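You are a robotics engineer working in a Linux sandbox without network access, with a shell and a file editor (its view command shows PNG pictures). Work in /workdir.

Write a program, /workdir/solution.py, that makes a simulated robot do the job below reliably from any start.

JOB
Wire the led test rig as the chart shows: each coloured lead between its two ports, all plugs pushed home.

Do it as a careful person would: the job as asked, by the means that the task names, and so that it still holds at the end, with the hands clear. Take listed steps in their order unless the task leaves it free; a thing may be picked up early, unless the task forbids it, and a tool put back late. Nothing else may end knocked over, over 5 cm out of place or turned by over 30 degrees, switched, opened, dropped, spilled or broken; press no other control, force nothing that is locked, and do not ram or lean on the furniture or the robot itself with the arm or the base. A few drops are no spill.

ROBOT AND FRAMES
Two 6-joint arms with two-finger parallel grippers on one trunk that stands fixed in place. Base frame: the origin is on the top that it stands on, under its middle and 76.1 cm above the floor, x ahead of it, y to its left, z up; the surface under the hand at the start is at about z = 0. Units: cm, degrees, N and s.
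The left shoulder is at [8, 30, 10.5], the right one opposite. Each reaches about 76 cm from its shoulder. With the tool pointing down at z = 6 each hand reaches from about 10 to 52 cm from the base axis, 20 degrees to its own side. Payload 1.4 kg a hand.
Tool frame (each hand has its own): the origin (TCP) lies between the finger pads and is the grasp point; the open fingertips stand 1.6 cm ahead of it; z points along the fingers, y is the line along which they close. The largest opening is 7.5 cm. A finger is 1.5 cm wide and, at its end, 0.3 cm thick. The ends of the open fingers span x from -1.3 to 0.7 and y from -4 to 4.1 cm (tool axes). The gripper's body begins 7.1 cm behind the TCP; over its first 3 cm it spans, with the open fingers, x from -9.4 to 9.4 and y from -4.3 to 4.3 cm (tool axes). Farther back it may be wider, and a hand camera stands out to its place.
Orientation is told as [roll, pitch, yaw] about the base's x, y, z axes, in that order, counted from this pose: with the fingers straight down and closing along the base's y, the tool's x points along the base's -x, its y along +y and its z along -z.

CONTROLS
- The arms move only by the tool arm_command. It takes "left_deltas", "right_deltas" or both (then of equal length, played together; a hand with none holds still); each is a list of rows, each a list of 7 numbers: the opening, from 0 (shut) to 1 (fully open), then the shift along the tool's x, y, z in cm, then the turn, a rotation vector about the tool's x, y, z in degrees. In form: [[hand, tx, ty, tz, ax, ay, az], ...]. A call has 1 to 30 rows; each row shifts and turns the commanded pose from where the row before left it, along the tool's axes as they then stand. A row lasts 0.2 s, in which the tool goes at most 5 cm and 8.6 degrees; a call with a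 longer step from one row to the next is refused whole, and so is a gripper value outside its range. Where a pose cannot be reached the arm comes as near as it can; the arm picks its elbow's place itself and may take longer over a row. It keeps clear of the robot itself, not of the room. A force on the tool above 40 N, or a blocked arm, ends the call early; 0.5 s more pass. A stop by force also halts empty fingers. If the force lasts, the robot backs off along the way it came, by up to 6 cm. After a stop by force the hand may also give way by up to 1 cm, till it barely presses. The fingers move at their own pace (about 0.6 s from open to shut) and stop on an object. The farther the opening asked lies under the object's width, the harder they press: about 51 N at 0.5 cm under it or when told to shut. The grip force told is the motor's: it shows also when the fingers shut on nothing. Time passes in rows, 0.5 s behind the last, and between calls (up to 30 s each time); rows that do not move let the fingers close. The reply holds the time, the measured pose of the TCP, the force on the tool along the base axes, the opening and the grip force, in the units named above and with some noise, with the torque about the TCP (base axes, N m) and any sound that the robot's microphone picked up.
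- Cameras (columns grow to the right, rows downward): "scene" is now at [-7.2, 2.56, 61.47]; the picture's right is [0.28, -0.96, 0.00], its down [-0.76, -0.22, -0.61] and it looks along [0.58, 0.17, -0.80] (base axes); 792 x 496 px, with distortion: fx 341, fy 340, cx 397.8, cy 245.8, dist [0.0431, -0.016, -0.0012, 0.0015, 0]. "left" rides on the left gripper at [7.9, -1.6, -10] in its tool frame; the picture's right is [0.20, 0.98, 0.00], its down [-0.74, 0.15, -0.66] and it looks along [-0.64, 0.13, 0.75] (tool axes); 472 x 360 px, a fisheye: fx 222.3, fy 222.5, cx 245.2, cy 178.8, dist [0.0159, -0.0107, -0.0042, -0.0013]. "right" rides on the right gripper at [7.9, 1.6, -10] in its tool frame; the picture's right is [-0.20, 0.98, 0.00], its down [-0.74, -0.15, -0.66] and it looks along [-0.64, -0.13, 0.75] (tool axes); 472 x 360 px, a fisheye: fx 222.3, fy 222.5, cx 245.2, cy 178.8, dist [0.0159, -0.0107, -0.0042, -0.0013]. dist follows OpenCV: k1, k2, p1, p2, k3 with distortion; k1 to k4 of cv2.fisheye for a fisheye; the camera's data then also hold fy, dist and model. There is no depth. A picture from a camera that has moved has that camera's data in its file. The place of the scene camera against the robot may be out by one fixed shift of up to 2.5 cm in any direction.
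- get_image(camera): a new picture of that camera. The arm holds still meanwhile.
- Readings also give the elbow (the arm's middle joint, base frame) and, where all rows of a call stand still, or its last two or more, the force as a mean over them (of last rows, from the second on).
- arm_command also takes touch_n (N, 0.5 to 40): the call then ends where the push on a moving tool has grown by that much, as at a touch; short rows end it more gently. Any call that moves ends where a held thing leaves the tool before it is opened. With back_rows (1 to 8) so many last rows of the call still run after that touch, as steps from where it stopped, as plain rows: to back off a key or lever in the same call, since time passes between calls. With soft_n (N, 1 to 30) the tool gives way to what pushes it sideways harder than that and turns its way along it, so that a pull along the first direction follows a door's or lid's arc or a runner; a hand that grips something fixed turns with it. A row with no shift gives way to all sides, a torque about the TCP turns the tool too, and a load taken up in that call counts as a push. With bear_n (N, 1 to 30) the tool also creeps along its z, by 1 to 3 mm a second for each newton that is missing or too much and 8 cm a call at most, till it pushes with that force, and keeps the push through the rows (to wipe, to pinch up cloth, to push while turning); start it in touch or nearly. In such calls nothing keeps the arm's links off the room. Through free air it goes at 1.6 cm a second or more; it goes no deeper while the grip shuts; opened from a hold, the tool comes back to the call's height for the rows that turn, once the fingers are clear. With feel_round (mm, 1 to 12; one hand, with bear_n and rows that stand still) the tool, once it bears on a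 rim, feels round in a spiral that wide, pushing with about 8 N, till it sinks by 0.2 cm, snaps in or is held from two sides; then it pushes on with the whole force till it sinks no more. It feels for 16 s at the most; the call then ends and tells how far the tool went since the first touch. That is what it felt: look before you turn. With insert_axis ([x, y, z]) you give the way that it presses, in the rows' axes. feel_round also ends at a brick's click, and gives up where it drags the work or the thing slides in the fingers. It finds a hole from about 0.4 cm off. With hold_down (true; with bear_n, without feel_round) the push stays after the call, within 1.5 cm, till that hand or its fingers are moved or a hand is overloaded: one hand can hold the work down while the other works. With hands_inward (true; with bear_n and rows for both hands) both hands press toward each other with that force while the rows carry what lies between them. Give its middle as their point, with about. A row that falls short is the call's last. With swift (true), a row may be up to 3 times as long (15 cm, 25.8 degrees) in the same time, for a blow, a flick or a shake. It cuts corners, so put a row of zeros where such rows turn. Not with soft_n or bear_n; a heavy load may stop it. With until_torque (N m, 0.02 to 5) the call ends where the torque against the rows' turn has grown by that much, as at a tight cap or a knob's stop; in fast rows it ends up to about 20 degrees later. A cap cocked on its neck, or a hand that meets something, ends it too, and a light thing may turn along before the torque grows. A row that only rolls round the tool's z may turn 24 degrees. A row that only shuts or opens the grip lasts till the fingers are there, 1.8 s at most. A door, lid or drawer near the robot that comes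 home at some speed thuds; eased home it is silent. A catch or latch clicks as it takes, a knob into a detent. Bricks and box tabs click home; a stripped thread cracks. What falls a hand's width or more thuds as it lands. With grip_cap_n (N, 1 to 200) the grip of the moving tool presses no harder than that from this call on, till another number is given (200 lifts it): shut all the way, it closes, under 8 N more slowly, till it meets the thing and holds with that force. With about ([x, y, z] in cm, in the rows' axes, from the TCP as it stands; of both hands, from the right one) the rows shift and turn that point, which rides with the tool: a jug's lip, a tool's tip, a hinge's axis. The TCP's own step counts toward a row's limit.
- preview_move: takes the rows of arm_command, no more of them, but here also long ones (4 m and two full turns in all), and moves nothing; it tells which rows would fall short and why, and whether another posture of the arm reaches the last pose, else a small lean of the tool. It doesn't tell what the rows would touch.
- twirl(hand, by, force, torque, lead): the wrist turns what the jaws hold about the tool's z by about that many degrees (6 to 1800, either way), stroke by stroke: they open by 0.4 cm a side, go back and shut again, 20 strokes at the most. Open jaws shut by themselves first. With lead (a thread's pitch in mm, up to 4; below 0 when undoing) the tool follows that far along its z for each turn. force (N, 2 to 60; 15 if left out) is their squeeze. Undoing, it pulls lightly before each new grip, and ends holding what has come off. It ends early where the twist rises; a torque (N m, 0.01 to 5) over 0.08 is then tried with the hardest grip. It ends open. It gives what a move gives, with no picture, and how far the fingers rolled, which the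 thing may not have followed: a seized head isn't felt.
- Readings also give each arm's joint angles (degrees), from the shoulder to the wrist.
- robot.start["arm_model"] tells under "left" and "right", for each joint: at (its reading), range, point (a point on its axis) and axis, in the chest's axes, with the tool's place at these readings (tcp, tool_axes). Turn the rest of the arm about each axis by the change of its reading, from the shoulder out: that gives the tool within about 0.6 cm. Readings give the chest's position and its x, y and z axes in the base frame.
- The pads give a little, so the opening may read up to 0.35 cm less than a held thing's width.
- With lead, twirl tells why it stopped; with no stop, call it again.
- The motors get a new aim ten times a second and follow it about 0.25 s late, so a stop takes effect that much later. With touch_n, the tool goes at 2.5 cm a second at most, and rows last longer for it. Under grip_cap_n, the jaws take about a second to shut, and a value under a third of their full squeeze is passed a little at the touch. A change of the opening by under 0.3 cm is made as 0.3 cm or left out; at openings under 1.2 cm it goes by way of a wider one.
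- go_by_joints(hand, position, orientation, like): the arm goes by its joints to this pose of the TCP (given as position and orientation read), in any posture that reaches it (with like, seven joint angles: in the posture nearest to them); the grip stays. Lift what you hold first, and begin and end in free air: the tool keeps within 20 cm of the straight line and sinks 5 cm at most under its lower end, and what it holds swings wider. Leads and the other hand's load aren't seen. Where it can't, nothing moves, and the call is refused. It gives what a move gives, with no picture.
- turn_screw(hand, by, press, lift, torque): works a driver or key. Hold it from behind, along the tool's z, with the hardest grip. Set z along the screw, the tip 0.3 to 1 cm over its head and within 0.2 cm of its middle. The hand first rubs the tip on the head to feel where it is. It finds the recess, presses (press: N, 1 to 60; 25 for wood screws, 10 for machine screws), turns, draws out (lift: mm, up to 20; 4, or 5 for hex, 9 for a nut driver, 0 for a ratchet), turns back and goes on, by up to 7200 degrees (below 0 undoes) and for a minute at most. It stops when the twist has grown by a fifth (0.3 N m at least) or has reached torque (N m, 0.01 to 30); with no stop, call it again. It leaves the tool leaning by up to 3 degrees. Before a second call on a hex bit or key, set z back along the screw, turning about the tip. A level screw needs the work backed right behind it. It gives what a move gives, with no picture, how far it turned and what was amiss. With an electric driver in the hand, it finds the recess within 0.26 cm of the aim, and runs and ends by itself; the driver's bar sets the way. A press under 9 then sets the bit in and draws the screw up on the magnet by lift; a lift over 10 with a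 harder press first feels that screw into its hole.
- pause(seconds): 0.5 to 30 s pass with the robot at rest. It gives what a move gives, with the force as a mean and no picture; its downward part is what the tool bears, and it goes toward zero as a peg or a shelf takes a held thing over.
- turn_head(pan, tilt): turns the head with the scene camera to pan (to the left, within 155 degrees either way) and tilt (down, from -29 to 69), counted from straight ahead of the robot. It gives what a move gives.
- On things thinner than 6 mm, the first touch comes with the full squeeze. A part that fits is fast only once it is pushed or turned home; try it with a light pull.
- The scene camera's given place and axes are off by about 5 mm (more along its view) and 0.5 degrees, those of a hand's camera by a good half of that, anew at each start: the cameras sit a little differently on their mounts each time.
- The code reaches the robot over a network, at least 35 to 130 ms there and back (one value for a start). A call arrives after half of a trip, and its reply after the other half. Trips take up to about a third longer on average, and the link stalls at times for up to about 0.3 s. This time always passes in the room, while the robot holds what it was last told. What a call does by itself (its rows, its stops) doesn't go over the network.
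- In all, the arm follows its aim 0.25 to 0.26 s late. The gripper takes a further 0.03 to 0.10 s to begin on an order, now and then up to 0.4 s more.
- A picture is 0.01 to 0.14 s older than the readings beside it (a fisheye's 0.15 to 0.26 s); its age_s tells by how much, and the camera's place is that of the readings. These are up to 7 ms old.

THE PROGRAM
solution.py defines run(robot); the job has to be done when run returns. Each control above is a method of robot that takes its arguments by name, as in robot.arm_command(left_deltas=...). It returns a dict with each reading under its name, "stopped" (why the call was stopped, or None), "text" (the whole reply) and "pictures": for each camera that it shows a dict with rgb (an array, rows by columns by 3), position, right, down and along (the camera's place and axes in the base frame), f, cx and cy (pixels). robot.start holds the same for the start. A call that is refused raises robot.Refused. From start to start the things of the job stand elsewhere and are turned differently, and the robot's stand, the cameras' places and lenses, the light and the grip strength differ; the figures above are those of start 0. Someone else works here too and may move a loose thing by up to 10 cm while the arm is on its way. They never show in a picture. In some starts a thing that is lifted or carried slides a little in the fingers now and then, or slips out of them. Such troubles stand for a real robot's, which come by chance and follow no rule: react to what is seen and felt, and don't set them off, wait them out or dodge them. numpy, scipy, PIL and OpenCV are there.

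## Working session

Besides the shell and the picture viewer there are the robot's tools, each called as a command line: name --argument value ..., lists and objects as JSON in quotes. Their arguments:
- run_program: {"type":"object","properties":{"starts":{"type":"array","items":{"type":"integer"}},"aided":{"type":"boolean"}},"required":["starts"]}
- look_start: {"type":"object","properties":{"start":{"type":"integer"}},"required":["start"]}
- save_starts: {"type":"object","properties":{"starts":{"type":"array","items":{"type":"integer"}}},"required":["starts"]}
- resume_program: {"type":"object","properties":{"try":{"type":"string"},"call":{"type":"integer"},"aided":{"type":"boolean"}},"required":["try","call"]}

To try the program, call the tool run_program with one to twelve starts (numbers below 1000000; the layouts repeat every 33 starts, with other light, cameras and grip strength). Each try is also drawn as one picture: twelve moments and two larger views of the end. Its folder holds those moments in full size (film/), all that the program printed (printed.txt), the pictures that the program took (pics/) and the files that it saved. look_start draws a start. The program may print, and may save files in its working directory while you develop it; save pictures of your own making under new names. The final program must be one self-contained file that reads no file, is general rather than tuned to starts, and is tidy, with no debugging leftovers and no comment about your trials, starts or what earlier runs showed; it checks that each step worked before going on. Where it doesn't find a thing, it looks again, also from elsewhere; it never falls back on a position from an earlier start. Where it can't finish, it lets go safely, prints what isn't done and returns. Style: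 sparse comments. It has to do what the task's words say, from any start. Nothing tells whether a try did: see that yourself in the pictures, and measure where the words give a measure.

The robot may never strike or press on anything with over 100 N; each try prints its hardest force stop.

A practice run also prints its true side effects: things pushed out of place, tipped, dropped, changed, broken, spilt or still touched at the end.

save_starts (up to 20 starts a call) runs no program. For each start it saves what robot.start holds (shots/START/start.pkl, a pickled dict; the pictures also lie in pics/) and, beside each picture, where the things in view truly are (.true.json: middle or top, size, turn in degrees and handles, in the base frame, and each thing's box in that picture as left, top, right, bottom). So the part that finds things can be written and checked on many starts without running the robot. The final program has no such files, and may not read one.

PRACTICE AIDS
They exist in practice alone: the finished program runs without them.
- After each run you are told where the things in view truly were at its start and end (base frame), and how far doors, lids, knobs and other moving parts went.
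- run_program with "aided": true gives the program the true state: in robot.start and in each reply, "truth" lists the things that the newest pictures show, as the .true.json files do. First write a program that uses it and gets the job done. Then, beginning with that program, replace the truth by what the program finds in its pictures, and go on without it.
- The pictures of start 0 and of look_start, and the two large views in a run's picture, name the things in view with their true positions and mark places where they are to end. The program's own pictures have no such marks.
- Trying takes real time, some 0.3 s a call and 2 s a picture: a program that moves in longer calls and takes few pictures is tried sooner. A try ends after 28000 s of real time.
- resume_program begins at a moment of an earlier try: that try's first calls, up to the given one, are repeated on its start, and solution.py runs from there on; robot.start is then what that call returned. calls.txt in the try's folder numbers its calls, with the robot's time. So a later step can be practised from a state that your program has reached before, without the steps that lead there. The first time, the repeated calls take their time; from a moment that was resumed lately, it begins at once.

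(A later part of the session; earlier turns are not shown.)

View /workdir/v/b.png

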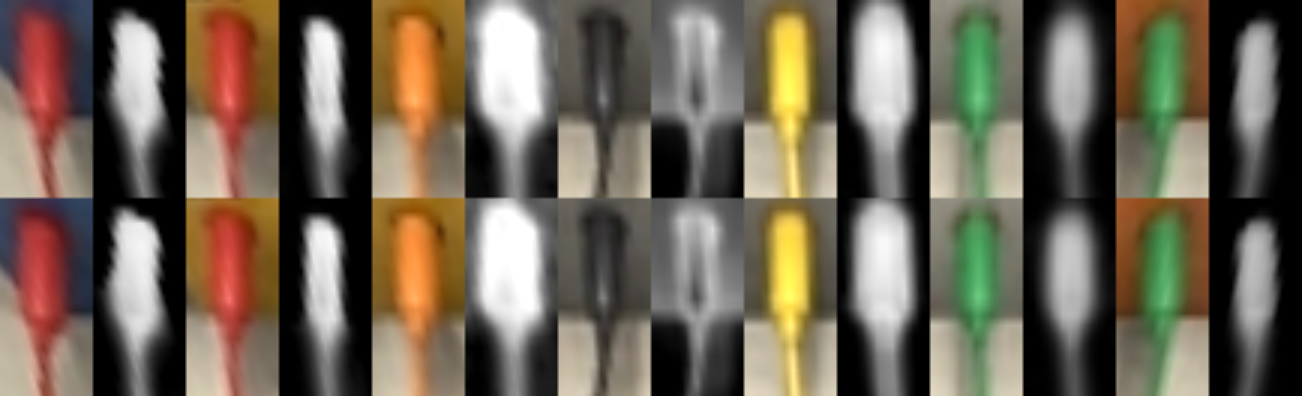

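```bash
cd /workdir; ls; wc -l src/*
```

```text
__pycache__
a10.py
a11.py
a12.py
a13.py
a14.py
a15.py
a16.py
a17.py
a18.py
a19.py
a20.py
a21.py
a22.py
a23.py
a24.py
a6.py
a7.py
a8.py
a9.py
build.sh
cam.py
dbg.py
e1.py
e10.py
e11.py
e12.py
e13.py
e2.py
e3.py
e4.py
e5.py
e6.py
e7.py
e8.py
e9.py
fin.py
final.sh
hv.py
kin.py
lint.py
mock.py
off.py
pics
pk.py
pv.py
r1.py
runs
s.py
shots
solution.py
src
src_013
src_016
src_019
src_021
src_023
src_024
src_026
start0
steps.py
steps2.py
sv.py
t1.py
t10.py
t11.py
t12.py
t13.py
t14.py
t15.py
t16.py
t17.py
t18.py
t19.py
t2.py
t20.py
t21.py
t22.py
t23.py
t24.py
t25.py
t26.py
t27.py
t28.py
t29.py
t3.py
t30.py
t31.py
t32.py
t33.py
t4.py
t5.py
t6.py
t7.py
t8.py
t9.py
v
xlib.py
  124 src/00_head.py
  200 src/10_arm.py
   26 src/20_rig.py
  102 src/30_face.py
  171 src/40_plug.py
   37 src/45_fingers.py
   83 src/50_hand.py
  227 src/52_fitter.py
  128 src/55_plan.py
  285 src/60_job.py
 1383 total
```

```bash
cd /workdir; cat src/00_head.py src/10_arm.py src/20_rig.py src/30_face.py
```

```text
"""Wires the LED test rig: every lead between the two ports that the chart gives for its colour.

Lengths are in cm and angles in degrees. The rig frame has its origin on the table, under the middle
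of the row of ports; x points into the boxes, y to the left and z up.
"""
import collections
import copy
import functools
import itertools

import cv2
import numpy as np
from scipy.spatial.distance import cdist
from scipy.spatial.transform import Rotation

CHART = {"black": (1, 5), "red": (0, 2), "orange": (3, 4), "yellow": (6, 9), "blue": (7, 10), "green": (8, 12), "purple": (11, 13)}
PORT_Y = 32.1 - np.cumsum([0, 4.2, 6.8, 4.2, 6.6, 4.2, 4.2, 4.2, 6.4, 4.2, 4.2, 4.2, 6.6, 4.2])
PORT_Z = 4.0
PORTS = np.c_[0 * PORT_Y, PORT_Y, 0 * PORT_Y + PORT_Z]
PORT_COLOUR = {port: colour for colour, ports in CHART.items() for port in ports}
PORT_RED = np.array([1, 0, 1, 0, 1, 0, 1, 0, 1, 1, 0, 0, 1, 0], bool)
RING = 0.8
BOX_SIDES = np.array([(34.7, 25.3), (23.7, 14.3), (12.7, -4.7), (-6.3, -23.7), (-25.3, -34.7)])
BOX_HEIGHT = 10.0
BENCH_SIDE = 52.0
HUES = {"red": (-2, 16), "orange": (26, 15), "yellow": (52, 15), "green": (135, 50), "blue": (215, 25), "purple": (272, 28)}
BODY, FRONT, BACK, TIP = 0.64, 1.5, -1.15, 3.0
CABLE, STEP = 29.5, 0.7
TILT = 40
DOWN = np.diag([-1.0, 1.0, -1.0])


def frame(position, rotation=np.eye(3)):
    T = np.eye(4)
    T[:3, :3], T[:3, 3] = rotation, position
    return T


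def turn(vector):
    return Rotation.from_rotvec(vector, degrees=True).as_matrix()


def turn_of(rotation):
    return Rotation.from_matrix(rotation).as_rotvec(degrees=True)


def tool_frame(position, tilt, heading=0.0):
    """The fingers point down, tilted forward by tilt, with the camera behind them."""
    return frame(position, turn([0, 0, heading]) @ turn([0, -tilt, 0]) @ DOWN)


def inv(T):
    return np.linalg.inv(T)


def apply(T, points):
    return np.asarray(points, float) @ T[:3, :3].T + T[:3, 3]


def nudged(T, step):
    """T shifted by step[:3] and turned about its own origin by step[3:], in the outer axes."""
    return frame(T[:3, 3] + step[:3], turn(step[3:]) @ T[:3, :3])


def gap(A, B):
    """The step that takes frame A to frame B."""
    return np.r_[B[:3, 3] - A[:3, 3], turn_of(B[:3, :3] @ A[:3, :3].T)]


def unit(v):
    return v / np.linalg.norm(v, axis=-1, keepdims=True)


def upright(columns):
    u, _, vt = np.linalg.svd(np.array(columns, float).T)
    return u @ vt


def blur(image, sigma):
    return cv2.GaussianBlur(image, (0, 0), sigma)


class Camera:
    """A picture with its lens and its pose T."""

    def __init__(self, picture):
        self.rgb = np.asarray(picture["rgb"], np.float32)
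        self.T = frame(picture["position"], upright([picture[k] for k in ("right", "down", "along")]))
        self.f = np.array([picture["f"], picture["fy"]])
        self.c = np.array([picture["cx"], picture["cy"]])
        self.k = np.array(picture["dist"], float)
        self.fisheye = picture["model"] == "fisheye"

    def at(self, T):
        other = copy.copy(self)
        other.T = T
        return other

    def pixels(self, points):
        q, k = (np.asarray(points, float) - self.T[:3, 3]) @ self.T[:3, :3], self.k
        if self.fisheye:
            r = np.hypot(q[..., 0], q[..., 1]) + 1e-9
            a = np.minimum(np.arctan2(r, q[..., 2]), 1.4)
            s = a * a
            flat = q[..., :2] * (a * (1 + s * (k[0] + s * (k[1] + s * (k[2] + s * k[3])))) / r)[..., None]
        else:
            x, y = q[..., 0] / q[..., 2], q[..., 1] / q[..., 2]
            s = np.minimum(x * x + y * y, 3.0)
            g = 1 + s * (k[0] + s * (k[1] + s * k[4]))
            flat = np.stack([x * g + 2 * k[2] * x * y + k[3] * (s + 2 * x * x),
                             y * g + k[2] * (s + 2 * y * y) + 2 * k[3] * x * y], -1)
        return flat * self.f + self.c

    def read(self, pixels, image=None):
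        """The picture, or another image of its size, at these pixels."""
        p = np.asarray(pixels, np.float32)
        grid = p if p.ndim == 3 else p.reshape(1, -1, 2)
        out = cv2.remap(self.rgb if image is None else image, grid[..., 0], grid[..., 1], cv2.INTER_LINEAR)
        return out.reshape(p.shape[:-1] + out.shape[2:])

    def sample(self, points, image=None):
        return self.read(self.pixels(points), image)


class Link:
    """Passes calls on to the robot and keeps what its microphone has heard."""

    def __init__(self, robot):
        self.robot, self.start, self.Refused, self.sounds = robot, robot.start, robot.Refused, []

    def __getattr__(self, name):
        def call(**arguments):
            reply = getattr(self.robot, name)(**arguments)
            self.sounds += [sound for sound in ("snap", "pop") if sound in str(reply.get("heard"))]
            return reply
        return call


class Arm:
    """One arm, steered in joint space so that each joint's friction can be made up for."""

    JOINTS = [0, 1, 3, 4, 5, 6]
    FRICTION = np.array([0.35, 0.9, 0.85, 1.0, 0.7, 0.6])
    STIFFNESS = np.array([80, 80, 80, 10, 10, 10])
    JITTER = 0.15

    def __init__(self, robot, side):
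        self.robot, self.side = robot, side
        self.sign = 1 if side == "left" else -1
        model, chest = robot.start["arm_model"][side], np.array(robot.start["chest position"])
        self.zero, self.limits, points, axes = (np.array(model[k])[self.JOINTS] for k in ("at", "range", "point", "axis"))
        self.points, self.axes = points + chest, unit(axes)
        self.home = frame(model["tcp"] + chest, upright(model["tool_axes"]))
        self.lag, self.load = np.array([-self.FRICTION, self.FRICTION]), np.zeros(6)
        self.take(robot.start)
        self.aim = self.q.copy()
        self.mount = inv(self.pose) @ Camera(robot.start["pictures"][side]).T
        self.opening = 0.0 if self.squeeze > 5 else min(self.width, 7.5)
        self.stopped = False

    def take(self, reply):
        rotation = Rotation.from_euler("xyz", reply[self.side + "_orientation"], degrees=True).as_matrix()
        self.q = self.solve(frame(reply[self.side + "_position"], rotation @ DOWN),
                            np.array(reply[self.side + "_joint angles"])[self.JOINTS])
        self.width, self.squeeze = reply[self.side + "_grip_width"], reply[self.side + "_grasp_force"]
        self.force = np.array(reply[self.side + "_ft_force"])

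    def chain(self, q):
        """The tool's frame, and the axis and the place of each joint."""
        R, t, axes, points = np.eye(3), np.zeros(3), [], []
        for axis, point, r in zip(self.axes, self.points, turn(self.axes * (q - self.zero)[:, None])):
            axes.append(R @ axis)
            points.append(R @ point + t)
            t, R = t + R @ (point - r @ point), R @ r
        return frame(t, R) @ self.home, np.array(axes), np.array(points)

    def forward(self, q):
        """The tool's frame and its Jacobian, in cm and degrees per degree."""
        T, axes, points = self.chain(q)
        return T, np.vstack([np.radians(np.cross(axes, T[:3, 3] - points)).T, axes.T])

    def solve(self, T, seed):
        q = np.array(seed, float)
        for _ in range(40):
            now, J = self.forward(q)
            error = gap(now, T)
            if np.abs(error).max() < 1e-3:
                break
            step = np.linalg.solve(J.T @ J + 1e-5 * np.eye(6), J.T @ error)
            q += step * min(1, 20 / np.abs(step).max())
        return q

    def margin(self, T, middle):
        """How many degrees the joints have left at this pose; below zero it is out of reach.

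        The arm has to stay over the bench, whose middle is at this y and which has a wall on its right,
        and the hand's camera clear of the arm's own foot."""
        q = self.solve(T, self.zero)
        reached, _, (foot, _, elbow, *wrist) = self.chain(q)
        camera = (T @ self.mount)[:3, 3]
        ahead, aside = camera[:2] - foot[:2]
        apart, low = np.hypot(ahead, aside), camera[2] < 14.5
        cramped = apart < (9.5 if low else 6.5) or (low and ahead < 7.7 and abs(aside) < 14.5)
        room = BENCH_SIDE + min(1.2 * elbow[1] - 0.2 * wrist[0][1] - middle - 5.5, -abs(camera[1] - middle) - 4,
                                *(-abs(point[1] - middle) - 6.5 for point in wrist))
        if cramped or room < 0 or np.abs(gap(reached, T)).max() > 0.05:
            return -90.0
        return min((q - self.limits[:, 0]).min(), (self.limits[:, 1] - q).min())

    @property
    def pose(self):
        return self.forward(self.q)[0]

    def rows(self, aims):
        """The rows that lead through these aims, and the aim after each row."""
        rows, path, last = [], [self.aim], self.forward(self.aim)[0]
        for aim in np.clip(aims, self.limits[:, 0] + 0.5, self.limits[:, 1] - 0.5):
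            step = gap(last, self.forward(aim)[0])
            parts = int(max(np.linalg.norm(step[:3]) / 4.6, np.linalg.norm(step[3:]) / 8.0)) + 1
            for q in np.linspace(path[-1], aim, parts + 1)[1:]:
                T = self.forward(q)[0]
                step, last = inv(last) @ T, T
                rows.append([float(v) for v in (self.opening / 7.5, *step[:3, 3], *turn_of(step[:3, :3]))])
                path.append(q)
        return rows, path[1:]

    def play(self, aims, **guard):
        rows, path = self.rows(aims)
        for first in range(0, len(rows), 30):
            reply = self.robot.arm_command(**{self.side + "_deltas": rows[first:first + 30]}, **guard)
            self.take(reply)
            self.stopped = bool(reply["stopped"]) or "out of reach" in reply["text"]
            self.aim = self.q.copy() if self.stopped else path[first:first + 30][-1]
            if self.stopped:
                break

    def lead(self, direction):
        """How far the aim has to lie from each joint for it to move in this direction, or to rest."""
        return self.load + self.lag.mean(0) + np.clip(direction, -1, 1) * (self.lag[1] - self.lag[0]) / 2

    def learn(self, direction):
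        for j in np.flatnonzero(np.abs(direction) >= 1):
            way = int(direction[j] > 0)
            bounds = np.sort(np.sign(direction[j]) * (self.FRICTION[j] + np.array([-0.7, 0.9])))
            surprise = np.clip(self.aim[j] - self.load[j] - self.q[j], *bounds) - self.lag[way, j]
            self.lag[way, j] += 0.5 * surprise
            if self.load.any():
                self.lag[1 - way, j] += 0.5 * surprise

    def strain(self, point, force):
        """How far the aim has to lie from each joint for this point of the tool to press with this force."""
        T, J = self.forward(self.q)
        torque = np.degrees(J[:3].T @ force) + J[3:].T @ np.cross(T[:3, :3] @ point, force)
        return np.degrees(torque / 100 / self.STIFFNESS)

    def line(self, poses, pace):
        """Joint angles along straight lines through the poses, pace cm a row."""
        path, last = [self.q], self.pose
        for T in poses:
            step = gap(last, T)
            n = int(max(np.linalg.norm(step[:3]) / pace, np.linalg.norm(step[3:]) / 6.0)) + 1
            for i in range(1, n + 1):
                path.append(self.solve(nudged(last, step * i / n), path[-1]))
            last = T

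    def aims(self, poses, pace):
        path = self.line(poses, pace)
        way, aims = np.zeros(6), []
        for step, q in zip(np.diff(path, axis=0), path[1:]):
            way = np.clip(way + step / 0.15, -1, 1)
            aims.append(q + self.lead(way))
        return aims

    def move(self, *poses, pace=3.5, **guard):
        aims = self.aims(poses, pace)
        self.play(aims + aims[-1:], **guard)

    def trim(self, target, point, scale):
        """One small correction toward the target, by those joints that gain more than they jitter.

        point is what matters, in the tool's frame; scale holds the errors that count alike."""
        now, J = self.forward(self.q)
        lever = now[:3, :3] @ point
        J = np.vstack([J[:3] + np.radians(np.cross(J[3:].T, lever)).T, J[3:]]) / scale[:, None]
        error = gap(now @ frame(point), target @ frame(point)) / scale
        best = (error @ error, np.zeros(6))
        for used in itertools.product([0, 1], repeat=6):
            A = J * used
            step = np.linalg.solve(A.T @ A + 0.05 * np.eye(6), A.T @ error)
            cost = np.sum((error - A @ step) ** 2) + 0.05 * step @ step + 0.5 * self.JITTER ** 2 * np.sum(A * A)
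            if cost < best[0] or not best[1].any():
                best = (cost, step)
        way = np.sign(best[1].round(3))
        self.play([self.q + best[1] + self.lead(way)] * 2)
        self.learn(way)

    def miss(self, target, point, scale):
        return np.abs(gap(self.pose @ frame(point), target @ frame(point)) / scale).max()

    def settle(self, target, point, scale, tries=4):
        for _ in range(tries):
            if self.miss(target, point, scale) < 1:
                break
            self.trim(target, point, scale)

    def sync(self):
        """Makes the robot's commanded pose known."""
        T = self.forward(self.aim)[0]
        rpy = Rotation.from_matrix(T[:3, :3] @ DOWN).as_euler("xyz", degrees=True)
        self.take(self.robot.go_by_joints(hand=self.side, position=T[:3, 3].tolist(), orientation=rpy.tolist()))

    def grip(self, opening, squeeze=200):
        self.opening = opening
        self.play([self.aim] * 2, grip_cap_n=squeeze)

    def glide(self, aim, rows):
        self.play(np.linspace(self.aim, aim, rows + 1)[1:])

    def ease(self):
        self.load = np.zeros(6)
        self.glide(self.q, 3)


def ring_maps(image):
    """How much each place of a picture with 0.2 cm cells looks like a black ring, and like a red one."""
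    light = np.log(image + 8)
    spots = blur(light, 2) - blur(light, 5)
    dark, red = np.clip(-spots[..., 1], -0.3, 0.3), np.clip(spots[..., 0] - spots[..., 1], -0.25, 0.25)
    return dark - np.abs(red), dark + 2 * red


def find_rig(camera):
    """The rig's frame from the scene picture, by the pattern of its ports, and how clear that was."""
    cell = 0.2
    x, y = np.meshgrid(np.arange(30, 60, cell), np.arange(-55, 55, cell), indexing="ij")
    maps = ring_maps(camera.sample(np.dstack([x, y, 0 * x + PORT_Z])))
    best = (-np.inf, None)
    for yaw in np.arange(-12, 12.1, 0.5):
        score = 0
        for offset, is_red in zip(np.outer(PORT_Y, turn([0, 0, yaw])[:2, 1]) / cell, PORT_RED):
            shift = np.float32([[1, 0, offset[1]], [0, 1, offset[0]]])
            score = score + cv2.warpAffine(maps[int(is_red)], shift, x.shape[::-1],
                                           flags=cv2.WARP_INVERSE_MAP | cv2.INTER_LINEAR)
        i = np.unravel_index(score.argmax(), score.shape)
        if score[i] > best[0]:
            best = (score[i], frame([x[i], y[i], 0], turn([0, 0, yaw])))
    return best[1], best[0]




def slide(eye, points):
    """How points of the face shift in y and z, per cm and degree that the camera is nudged."""
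    ray = points - eye
    v = np.stack([np.broadcast_to(e, ray.shape) for e in np.eye(3)] + [np.radians(np.cross(e, ray)) for e in np.eye(3)], -1)
    return v[..., 1:, :] - (ray[..., 1:] / ray[..., :1])[..., None] * v[..., :1, :]


def search_ports(camera, spread):
    """A rough pose of a hand camera, from the row of red and black rings alone."""
    cell, rng = 0.2, np.random.default_rng(0)
    y, z = np.meshgrid(np.arange(-45, 45, cell), np.arange(-6, 14, cell))
    for scale in (1, 0.3):
        maps = ring_maps(camera.sample(np.dstack([0 * y, y, z])))
        seen = np.flatnonzero(np.abs(PORT_Y - camera.T[1, 3]) < -1.1 * camera.T[0, 3])
        shift = slide(camera.T[:3, 3], PORTS)
        steps = rng.normal(size=(150000, 6)) * scale
        for jitter in (0.2, 0.1, 0.05, 0.02):
            score = -0.02 * np.sum(steps ** 2, 1)
            for i in seen:
                u, v = np.rint((PORTS[i, 1:] - steps * spread @ shift[i].T - [y[0, 0], z[0, 0]]) / cell).astype(int).T
                score += maps[int(PORT_RED[i])][v.clip(0, y.shape[0] - 1), u.clip(0, y.shape[1] - 1)]
            best = steps[np.argsort(-score)[:200]]
            steps = np.vstack([best, np.repeat(best, 100, 0) + rng.normal(size=(20000, 6)) * jitter * scale])
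        camera = camera.at(nudged(camera.T, best[0] * spread))
    return camera


def match(patch, window):
    """The patch's offset from the window's middle in rows and columns, and the share of the contrast that it explains."""
    fit = spread = 0
    for want, have in zip(cv2.split(patch), cv2.split(window - window.mean((0, 1)))):
        want = want - want.mean()
        sums, squares = (cv2.matchTemplate(image, np.ones_like(want), cv2.TM_CCORR) for image in (have, have * have))
        fit = fit + cv2.matchTemplate(have, want, cv2.TM_CCORR) ** 2 / (np.sum(want * want) + 1)
        spread = spread + squares - sums ** 2 / want.size
    share = fit / (spread + 4 * patch.size)
    peak = np.unravel_index(share.argmax(), share.shape)
    offset = np.zeros(2)
    for axis, (line, i) in enumerate(zip((share[:, peak[1]], share[peak[0]]), peak)):
        if 0 < i < len(line) - 1:
            offset[axis] = i - len(line) // 2 + (line[i - 1] - line[i + 1]) / (2 * (line[i - 1] - 2 * line[i] + line[i + 1]) - 1e-9)
        elif len(line) > 1:
            return offset, 0.0
    return offset, share[peak]


class Face:
    """The front of the boxes as a flat picture, against which a hand camera finds its own pose.

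    A mark is a patch of it: y, z, half its width and height, and whether it tells y and z."""

    CELL = 0.1
    Y, Z = np.arange(39, -39, -CELL), np.arange(12.5, -3.5, -CELL)

    def __init__(self):
        y, z = np.meshgrid(self.Y, self.Z)
        self.points = np.dstack([0 * y, y, z])
        ring = RING - np.hypot(np.abs(y[..., None] - PORT_Y).min(-1), z - PORT_Z)
        box = np.max([np.minimum(left - y, y - right) for left, right in BOX_SIDES], 0)
        shape = sum(np.clip(d / self.CELL + 0.5, 0, 1) for d in (ring, box))
        self.picture = blur(np.float32(np.dstack([100 * shape] * 3)), 0.8)
        self.rings = [(y, PORT_Z, 1.1, 1.1, 1, 1) for y in PORT_Y]
        self.marks = [(y, z, 0.4, 0.8, 1, 0) for y in BOX_SIDES.ravel() for z in (1.4, 3.1, 4.8, 6.5, 8.2)]

    def learn(self, cameras):
        """Takes each stretch of the face, with its lettering, from the picture that sees it most squarely."""
        shares = np.array([np.exp(-np.abs(self.Y - c.T[1, 3]) / 0.7) for c in cameras])
        self.picture = blur(np.float32(sum(c.sample(self.points) * s[:, None] for c, s in zip(cameras, shares / shares.sum(0)))), 0.7)
        self.marks = [(y, PORT_Z + 2.1, 1.6, 1.0, 1, 1) for y in PORT_Y] + [(y, 0.1, 1.2, 0.4, 0, 1) for y in PORT_Y]
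        self.marks += [(y + d, PORT_Z + 4.5, 1.2, 0.8, 1, 1) for y in BOX_SIDES.mean(1) for d in (-2, 0, 2)]

    def offsets(self, camera, reach, hidden):
        """Each mark that is seen: its place, how far off it shows in y and z, and how sure that is."""
        seen, eye, found = blur(camera.sample(self.points), 0.7), camera.T[:3, 3], []
        for y, z, wide, high, tells_y, tells_z in [m for i, m in enumerate(self.rings) if i not in hidden] + self.marks:
            ray = np.array([0, y, z]) - eye
            blurred = np.linalg.norm(ray) / unit(ray)[0] / camera.f[0]
            if unit(ray)[0] > 0.45:
                sizes = np.array([self.Y[0] - y, self.Z[0] - z, wide, high, reach * tells_y, reach * tells_z])
                u, v, w, h, a, b = np.rint(sizes / self.CELL).astype(int)
                patch = self.picture[v - h:v + h + 1, u - w:u + w + 1]
                offset, share = match(patch, seen[v - h - b:v + h + b + 1, u - w - a:u + w + a + 1])
                if share > 0.6:
                    doubt = (blurred * (0.15 + 1.0 * (1 - share)) + 0.005) * (1 if tells_y and tells_z else 3)
                    found.append([0, y, z, *(-offset[::-1] * self.CELL), tells_y / doubt, tells_z / doubt])
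        return np.split(np.reshape(found, (-1, 7)), [3, 5], 1)

    def align(self, camera, prior, spread, hidden=(), reaches=(1.5, 0.5, 0.3)):
        """The camera where its picture fits the face, and how many marks agree."""
        for reach in reaches:
            points, offsets, sureness = self.offsets(camera, reach, hidden)
            A, step = slide(camera.T[:3, 3], points), np.zeros(6)
            for slack in reach * 0.6 ** np.arange(12):
                misses = offsets + A @ step
                weights = sureness ** 2 / (1 + (slack * sureness) ** 2)
                weights /= (1 + np.sum(weights * misses ** 2, 1, keepdims=True) / 9) ** 2
                H = np.einsum("nia,ni,nib->ab", A, weights, A) + np.diag(spread ** -2.0)
                step = np.linalg.solve(H, gap(camera.T, prior) / spread ** 2 - np.einsum("nia,ni->a", A, weights * offsets))
            camera = camera.at(nudged(camera.T, step))
        return camera, int(np.sum((np.abs(misses * sureness).max(1) < 3) & (sureness.min(1) > 0)))
```

```bash
cd /workdir; cat src/40_plug.py src/45_fingers.py src/50_hand.py
```

```text
def plug_axis(plugs):
    """A plug, or a piece of its cable, is told as x, y, z of its middle, its heading and its rise."""
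    heading, rise = np.radians(plugs[..., 3]), np.radians(plugs[..., 4])
    return np.stack([np.cos(heading) * np.cos(rise), np.sin(heading) * np.cos(rise), np.sin(rise)], -1)


def plug_frame(plug):
    return frame(plug[:3], turn([0, 0, plug[3]]) @ turn([0, -plug[4], 0]))


def along_plug(plugs, distances):
    return plugs[:, None, :3] + np.array(distances)[:, None] * plug_axis(plugs)[:, None]


def flat(plug):
    return np.array([plug[0], plug[1], BODY, plug[3], 0])


def seated(port):
    return np.array([-FRONT, PORT_Y[port], PORT_Z, 0, 0])


def outline(eye, plugs):
    """Points round the outline of each plug's body as seen from the eye, and the outward directions there."""
    centre, axis = plugs[:, None, :3], plug_axis(plugs)[:, None]
    toward = eye - centre
    toward = toward - np.sum(toward * axis, -1, keepdims=True) * axis
    distance = np.linalg.norm(toward, axis=-1, keepdims=True)
    edge = np.arccos(np.minimum(BODY / distance, 0.95))
    front, rear, side = np.linspace(-0.75, 0.75, 6), np.array([-0.8, -0.6, -0.4, 0.4, 0.6, 0.8]), np.repeat([-1, 1], 5)
    angle = np.concatenate([edge * side[:, None], edge * front[:, None], np.pi + (np.pi - edge) * rear[:, None]], 1)
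    along = np.r_[np.tile(np.linspace(BACK + 0.2, FRONT - 0.2, 5), 2), FRONT + 0 * front, BACK + 0 * rear][:, None]
    radial = np.cos(angle) * toward / distance + np.sin(angle) * np.cross(axis, toward / distance)
    points = centre + along * axis + BODY * radial
    tangent = np.where((np.arange(len(along)) < len(side))[:, None], axis, np.cross(axis, radial))
    outward = unit(np.cross(tangent, points - eye))
    return points, outward * np.sign(np.sum(outward * (points - centre), -1, keepdims=True))


def climb(score, starts, spread, rounds=7):
    """The best place near the starts, by ever finer random steps."""
    rng = np.random.default_rng(0)
    best = np.atleast_2d(starts)
    for n in range(rounds):
        tried = np.vstack([best, best[rng.integers(len(best), size=500)] + rng.normal(size=(500, len(spread))) * spread * 0.62 ** n])
        scores = score(tried, n)
        best = tried[np.argsort(-scores)[:12]]
    return best.mean(0), scores.max()


class View:
    """A placed picture with, for each pixel, how much it looks like each lead and like the bare table."""

    def __init__(self, camera):
        self.camera, self.eye = camera, camera.T[:3, 3]
        x, y = np.meshgrid(np.arange(-25, -1, 0.5), np.arange(-36, 36, 0.5))
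        table = camera.sample(np.dstack([x, y, 0 * x])).reshape(-1, 3)
        white = np.median(table[table.min(1) >= 0.7 * np.percentile(table.min(1), 99)], 0) + 1
        hue, saturation, value = cv2.split(cv2.cvtColor(blur(camera.rgb, 0.6) / white, cv2.COLOR_RGB2HSV))
        vivid = saturation * value / (value + 0.05)
        self.bare = np.clip((0.4 - saturation) / 0.15, 0, 1) * np.clip((value - 0.35) / 0.2, 0, 1)
        self.like = {colour: np.clip(vivid / 0.6, 0, 1.2) * np.exp(-(((hue - middle + 180) % 360 - 180) / width) ** 4)
                     for colour, (middle, width) in HUES.items()}
        self.like["black"] = np.clip(np.log(0.8 / (value + 0.02)) / 1.5, 0, 1.3) * np.clip((0.6 - vivid) / 0.25, 0, 1)

    def shows(self, colour, points):
        return self.camera.sample(points, self.like[colour])

    def contrast(self, colour, plugs, reach):
        """How clearly the colour falls off across each point of the plugs' outlines."""
        points, outward = outline(self.eye, plugs)
        step = outward * np.linalg.norm(points - self.eye, axis=-1, keepdims=True) * reach / self.camera.f[0]
        return self.shows(colour, points - step) - self.shows(colour, points + step)

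    def ridge(self, colour, pieces):
        """How clearly a cable shows at each of these pieces."""
        points = along_plug(pieces, [-STEP / 3, STEP / 3]) * [1, 1, 0] + [0, 0, 0.25]
        across = 0.7 * np.cross(plug_axis(pieces), [0, 0, 1])[:, None]
        middle, left, right = (self.shows(colour, points + side * across).mean(1) for side in (0, 1, -1))
        return middle - (left + right) / 2

    def fit_plug(self, colour, guess, doubt):
        """The plug on the table near the guess whose outline fits best, and how well; doubt is along and across it."""
        def plugs(steps):
            moved = guess + np.c_[steps[:, :3] @ turn([0, 0, guess[3]]).T, steps[:, 3:]]
            moved[:, 2] = BODY + FRONT * np.abs(plug_axis(moved)[:, 2])
            return moved

        def score(steps, n):
            far = np.sum((steps / (doubt + 1e-9)) ** 2, 1)
            return self.contrast(colour, plugs(steps), max(3.0 * 0.7 ** n, 1.0)).mean(1) - 0.01 * far
        step, clear = climb(score, np.zeros(5), doubt)
        return plugs(step[None])[0], clear

    def fit_cable(self, colour, guess):
        """The piece of cable beside the guess that shows best, and how clearly."""
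        aside = np.linspace(-1, 1, 21)
        pieces = guess + np.outer(aside, np.r_[plug_frame(guess)[:3, 1], 0, 0])
        clear = self.ridge(colour, pieces) - 0.1 * aside ** 2
        return pieces[clear.argmax()], clear.max()

    def follow(self, colour, plug, steps):
        """The likeliest ways of a cable from this plug backward, a piece for each STEP, and their scores up to each piece."""
        paths = (flat(plug) - np.outer([0, STEP, 2 * STEP], np.r_[plug_axis(flat(plug)), 0, 0]))[None]
        scores, bends = np.zeros((1, 3)), np.linspace(-30, 30, 9)
        for _ in range(steps):
            parent, bend = np.repeat(np.arange(len(paths)), len(bends)), np.tile(bends, len(paths))
            pieces = paths[parent, -1] + np.outer(bend, [0, 0, 0, 1, 0])
            pieces[:, :3] -= STEP * unit(plug_axis(pieces) + plug_axis(paths[parent, -1]))
            fresh = (pieces[:, 0] < -1) & (np.linalg.norm(paths[parent, :-2, :2] - pieces[:, None, :2], axis=-1).min(1) > STEP)
            total = scores[parent, -1] + np.clip(self.ridge(colour, pieces), 0, 0.4) * fresh - 0.07 - (bend / 50) ** 2
            order = np.argsort(-total)
            cells = np.rint(pieces[order] / [0.2, 0.2, 1, 10, 1])
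            keep = order[np.sort(np.unique(cells, axis=0, return_index=True)[1])[:150]]
            paths = np.concatenate([paths[parent[keep]], pieces[keep, None]], 1)
            scores = np.c_[scores[parent[keep]], total[keep]]
        return paths, scores

    def trace(self, colour, plug, steps=16):
        """The lead from this plug backward, as far as it shows."""
        paths, scores = self.follow(colour, plug, steps)
        best, last = np.unravel_index(scores.argmax(), scores.shape)
        return paths[best, :max(last + 1, 3)]

    def far_end(self, colour, port):
        """Where the lead from this port ends, as far as it shows, told as the plug that would lie there."""
        ray = seated(port)[:3] - [1, 0, 0] - self.eye
        path = self.trace(colour, np.r_[self.eye - ray * self.eye[2] / ray[2], 0, 0], 52)
        return np.r_[path[-3, :3], path[-3, 3] % 360 - 180, 0] if len(path) * STEP > 0.7 * CABLE else None

    def find_plugs(self, colour):
        """What may be a plug of this colour on the table, the clearest first: a thick body with a cable at one end only."""
        around = np.array([[2.2 * np.cos(a), 2.2 * np.sin(a), -BODY] for a in np.radians(np.arange(0, 360, 15))])

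        def score(plugs, n):
            edges = np.minimum(self.contrast(colour, plugs, max(2.0 * 0.8 ** n, 1.2)), 0.5)
            return (edges.mean(1) + 0.5 * np.min([part.mean(1) for part in np.split(edges, [5, 10, 16], 1)], 0)
                    + 0.3 * np.minimum(self.shows(colour, along_plug(plugs, [-0.8, 0, 0.8])), 0.8).mean(1))

        x, y = np.meshgrid(np.arange(-31, -0.5, 0.2), np.arange(3 - BENCH_SIDE, BENCH_SIDE - 3, 0.2))
        solid = cv2.morphologyEx(self.shows(colour, np.dstack([x, y, 0 * x + BODY])), cv2.MORPH_OPEN, np.ones((4, 4)))
        solid = blur(cv2.morphologyEx(solid, cv2.MORPH_TOPHAT, np.ones((15, 15))), 2)
        peaks = np.argwhere((solid == cv2.dilate(solid, np.ones((7, 7)))) & (solid > 0.2))
        found = []
        for i, j in sorted(peaks, key=lambda p: -solid[tuple(p)])[:30]:
            starts = np.array([[x[i, j], y[i, j], BODY, heading, 0] for heading in range(-90, 90, 15)])
            plug, clear = climb(score, starts, np.array([0.5, 0.5, 0, 10, 0]), 5)
            ways = np.array([plug, np.r_[along_plug(plug[None], [FRONT + BACK])[0, 0], plug[3] % 360 - 180, 0]])
            cable = (np.array([self.follow(colour, way, 9)[1].max() / 9 for way in ways]) + 0.05 * plug_axis(ways)[:, 0]
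                     + 0.3 * np.minimum(self.shows(colour, along_plug(ways, [-1.9, -2.4, -2.9])), 0.6).mean(1))
            plug = ways[cable.argmax()]
            clear += 0.6 * np.ptp(cable) - max(0.5 - self.camera.sample(plug[:3] + around, self.bare).mean(), 0)
            if along_plug(plug[None], [BACK, TIP])[..., 0].max() < 0.8 and abs(plug[1]) < BENCH_SIDE - 4:
                found.append((plug, clear))
        found.sort(key=lambda f: -f[1])
        spines = along_plug(np.reshape([plug for plug, _ in found], (-1, 5)), np.arange(-3, 3.1, 0.5))
        return [f for i, f in enumerate(found) if np.all(np.linalg.norm(spines[:i] - f[0][:3], axis=-1) > 0.9)]

    def things(self, colours, own=None):
        """An image of the leads of these colours; own is a colour and a traced part of its lead that is left out."""
        image = np.zeros_like(self.bare)
        for colour in colours:
            part = cv2.morphologyEx(self.like[colour], cv2.MORPH_TOPHAT, np.ones((15, 15)))
            if own and own[0] == colour:
                scale = self.camera.f[0] / np.linalg.norm(own[1][0, :3] - self.eye)
                for line, width in ((along_plug(own[1][:1], [BACK, FRONT])[0], 2.1), (own[1][:, :3] - [0, 0, 0.4], 1.3)):
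                    cv2.polylines(part, [np.int32(self.camera.pixels(line) * 8)], False, 0, int(width * scale), shift=3)
            image = np.maximum(image, part)
        return image


OUTER_EDGE = np.array([(0.77, 5.7, -4.27), (0.81, 4.41, -1.21), (0.59, 4.08, 1.73)])
INNER_EDGE = np.array([(-2.55, 3.75, -1.27), (-0.77, 3.75, 1.06), (0.03, 3.75, 1.73)])
OPENING = 2.2
HAND_LINES = np.array([[(-0.8, 1.5, 1.1), (-5.4, 1.8, -5)], [(-0.8, 0, 1.1), (-5.4, 0, -5)], [(0.6, 1.5, 1.7), (0.8, 1.9, -1.2)],
                       [(0.8, 1.9, -1.2), (0.8, 4.3, -7.1)], [(-9.4, 4.3, -7.1), (9.4, 4.3, -7.1)]])
HAND_POINTS = np.vstack([np.linspace(a, b, 15) * [1, side, 1] for a, b in HAND_LINES for side in (1, -1)])


def clearance(pose, filled):
    """How much room the gripper leaves to the boxes and to the plugs in them, on the hand's way down to this pose."""
    x, y, z = apply(pose @ tool_frame([0, 0, 0], TILT), HAND_POINTS).T
    room = np.max([-x, z - BOX_HEIGHT, np.abs(y) - BOX_SIDES.max()], 0)
    for port in filled:
        room = np.minimum(room, np.maximum(np.hypot(np.minimum(x + 3.1, 0), y - PORT_Y[port]), z - PORT_Z) - BODY)
    return room.min()


def finger_fit(cameras, shifts, reach):
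    """How well the edges of the open fingers show, with the cameras shifted so in the tool's frame."""
    total = 0
    for edge, out in ((OUTER_EDGE, 1), (INNER_EDGE, -1)):
        line = np.vstack([np.linspace(a, b, 6) for a, b in zip(edge, edge[1:])])
        for side in (1, -1):
            points, step = line * [1, side, 1] - shifts[:, None], np.array([0, out * side * reach, 0])
            for camera in cameras:
                light = blur(camera.rgb.mean(2), 0.6)
                inner, outer = camera.sample(points - step, light), camera.sample(points + step, light)
                total = total + (outer - inner).mean(1) / light.std()
    return total / len(cameras) / 4


def find_mount(cameras):
    """Where a hand camera sits in the tool's frame, from pictures of its open fingers."""
    shift, _ = climb(lambda shifts, n: finger_fit(cameras, shifts, max(0.3 * 0.7 ** n, 0.06)), np.zeros(3), np.full(3, 0.3), 9)
    return frame(shift) @ cameras[0].T


class Hand:
    """An arm with its camera. Its poses are true ones in the rig frame: level at the working tilt, x ahead.

    The readings are off by what each joint is off; that is learned from every look at the boxes."""

    LEVEL = inv(tool_frame([0, 0, 0], TILT))
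    DOUBT = np.r_[0.7, 0.7, 0.7, 3, 3, 3, 1.5, 1.5, 0.3, 0.4, 0.3, 0.3, 0.3]
    NOISE = np.r_[0.2, 0.12, 0.12, 0.3, 0.5, 0.5]

    def __init__(self, arm, rig, face, filled):
        self.arm, self.rig, self.face, self.filled = arm, rig, face, filled
        self.mount = inv(self.LEVEL) @ arm.mount
        self.normal, self.sum = np.diag(self.DOUBT ** -2.0), np.zeros(len(self.DOUBT))
        self.last = (arm.q, np.zeros(6))

    def causes(self, q):
        """How joint offsets, the rig's true place and the camera's seat show in the tool's pose."""
        T, J = self.arm.forward(q)
        A = np.c_[J, np.zeros((6, 7))]
        A[:3, 6:9], A[5, 9], A[:3, 10:] = np.eye(3), 1, T[:3, :3]
        A[:3, 9] = np.radians(np.cross([0, 0, 1], T[:3, 3] - self.rig[:3, 3]))
        return A

    def error(self, q):
        recent = self.last[1] * np.exp(-np.sum((q - self.last[0]) ** 2) / 25 ** 2)
        return self.causes(q) @ np.linalg.solve(self.normal, self.sum) + recent

    @property
    def pose(self):
        return inv(self.rig) @ nudged(self.arm.pose, self.error(self.arm.q)) @ self.LEVEL

    def reading(self, pose):
        """The tool's pose as it will be read when the hand is at this one."""
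        T = self.rig @ pose @ inv(self.LEVEL)
        return nudged(T, -self.error(self.arm.solve(T, self.arm.zero)))

    def go(self, *poses, **how):
        self.arm.move(*map(self.reading, poses), **how)

    def reaches(self, *poses):
        return min(self.arm.margin(self.reading(pose), self.rig[1, 3]) for pose in poses)

    def hides(self, eye, point):
        """Whether the gripper, its camera or the shoulder stands on the line from the eye to the point."""
        parts = np.vstack([apply(self.pose @ inv(self.LEVEL), [[0, 0, -2], [0, 0, -9], [5, 0, -9], [9, 0, -10]]),
                           apply(inv(self.rig), self.arm.points[1] * [1, 1, 0.6])]) - eye
        sizes, beside = np.array([3, 6, 4, 4, 12]), np.linalg.norm(np.cross(parts, unit(point - eye)), axis=1)
        return np.any((beside < sizes) & (np.linalg.norm(parts, axis=1) > 2 * sizes))

    def snap(self):
        side = self.arm.side
        return Camera(self.arm.robot.get_image(camera=side)["pictures"][side]).at(self.pose @ self.mount)

    def seat(self, cameras):
        """Finds how the camera sits on the hand, from pictures of the open fingers."""
        self.mount = inv(self.LEVEL) @ find_mount([c.at(self.arm.mount) for c in cameras])

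    def correct(self, camera, q):
        """Learns from a picture whose true pose is known, taken at these joint angles."""
        A = self.causes(q)
        error = gap(self.arm.forward(q)[0], self.rig @ camera.T @ inv(self.mount) @ inv(self.LEVEL))
        weighed = A.T / self.NOISE ** 2 * (1 if np.abs(q - self.last[0]).max() > 3 or not self.sum.any() else 0.1)
        self.normal, self.sum = self.normal + weighed @ A, self.sum + weighed @ error
        self.last = (q, error - A @ np.linalg.solve(self.normal, self.sum))

    def look(self, *hidden):
        """A new picture, placed by the boxes if enough marks on them agree."""
        guess, spread = self.snap(), np.array([0.7, 0.7, 0.7, 1.5, 1.5, 1.5])
        best = (0, guess)
        for y, z in ((0, 0), (1.5, 0), (-1.5, 0), (0, 1.5), (0, -1.5)):
            camera, marks = self.face.align(guess.at(frame([0, y, z]) @ guess.T), guess.T, spread, {*self.filled, *hidden})
            step = np.abs(gap(guess.T @ inv(self.mount), camera.T @ inv(self.mount)))
            if marks > max(best[0], 4) and step[:3].max() < 2.2 and step[3:].max() < 6:
                best = (marks, camera)
            if best[0] >= 8:
                break
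        marks, camera = best
        note("marks", marks, hand=self)
        if marks:
            self.correct(camera, self.arm.q)
        return camera
```

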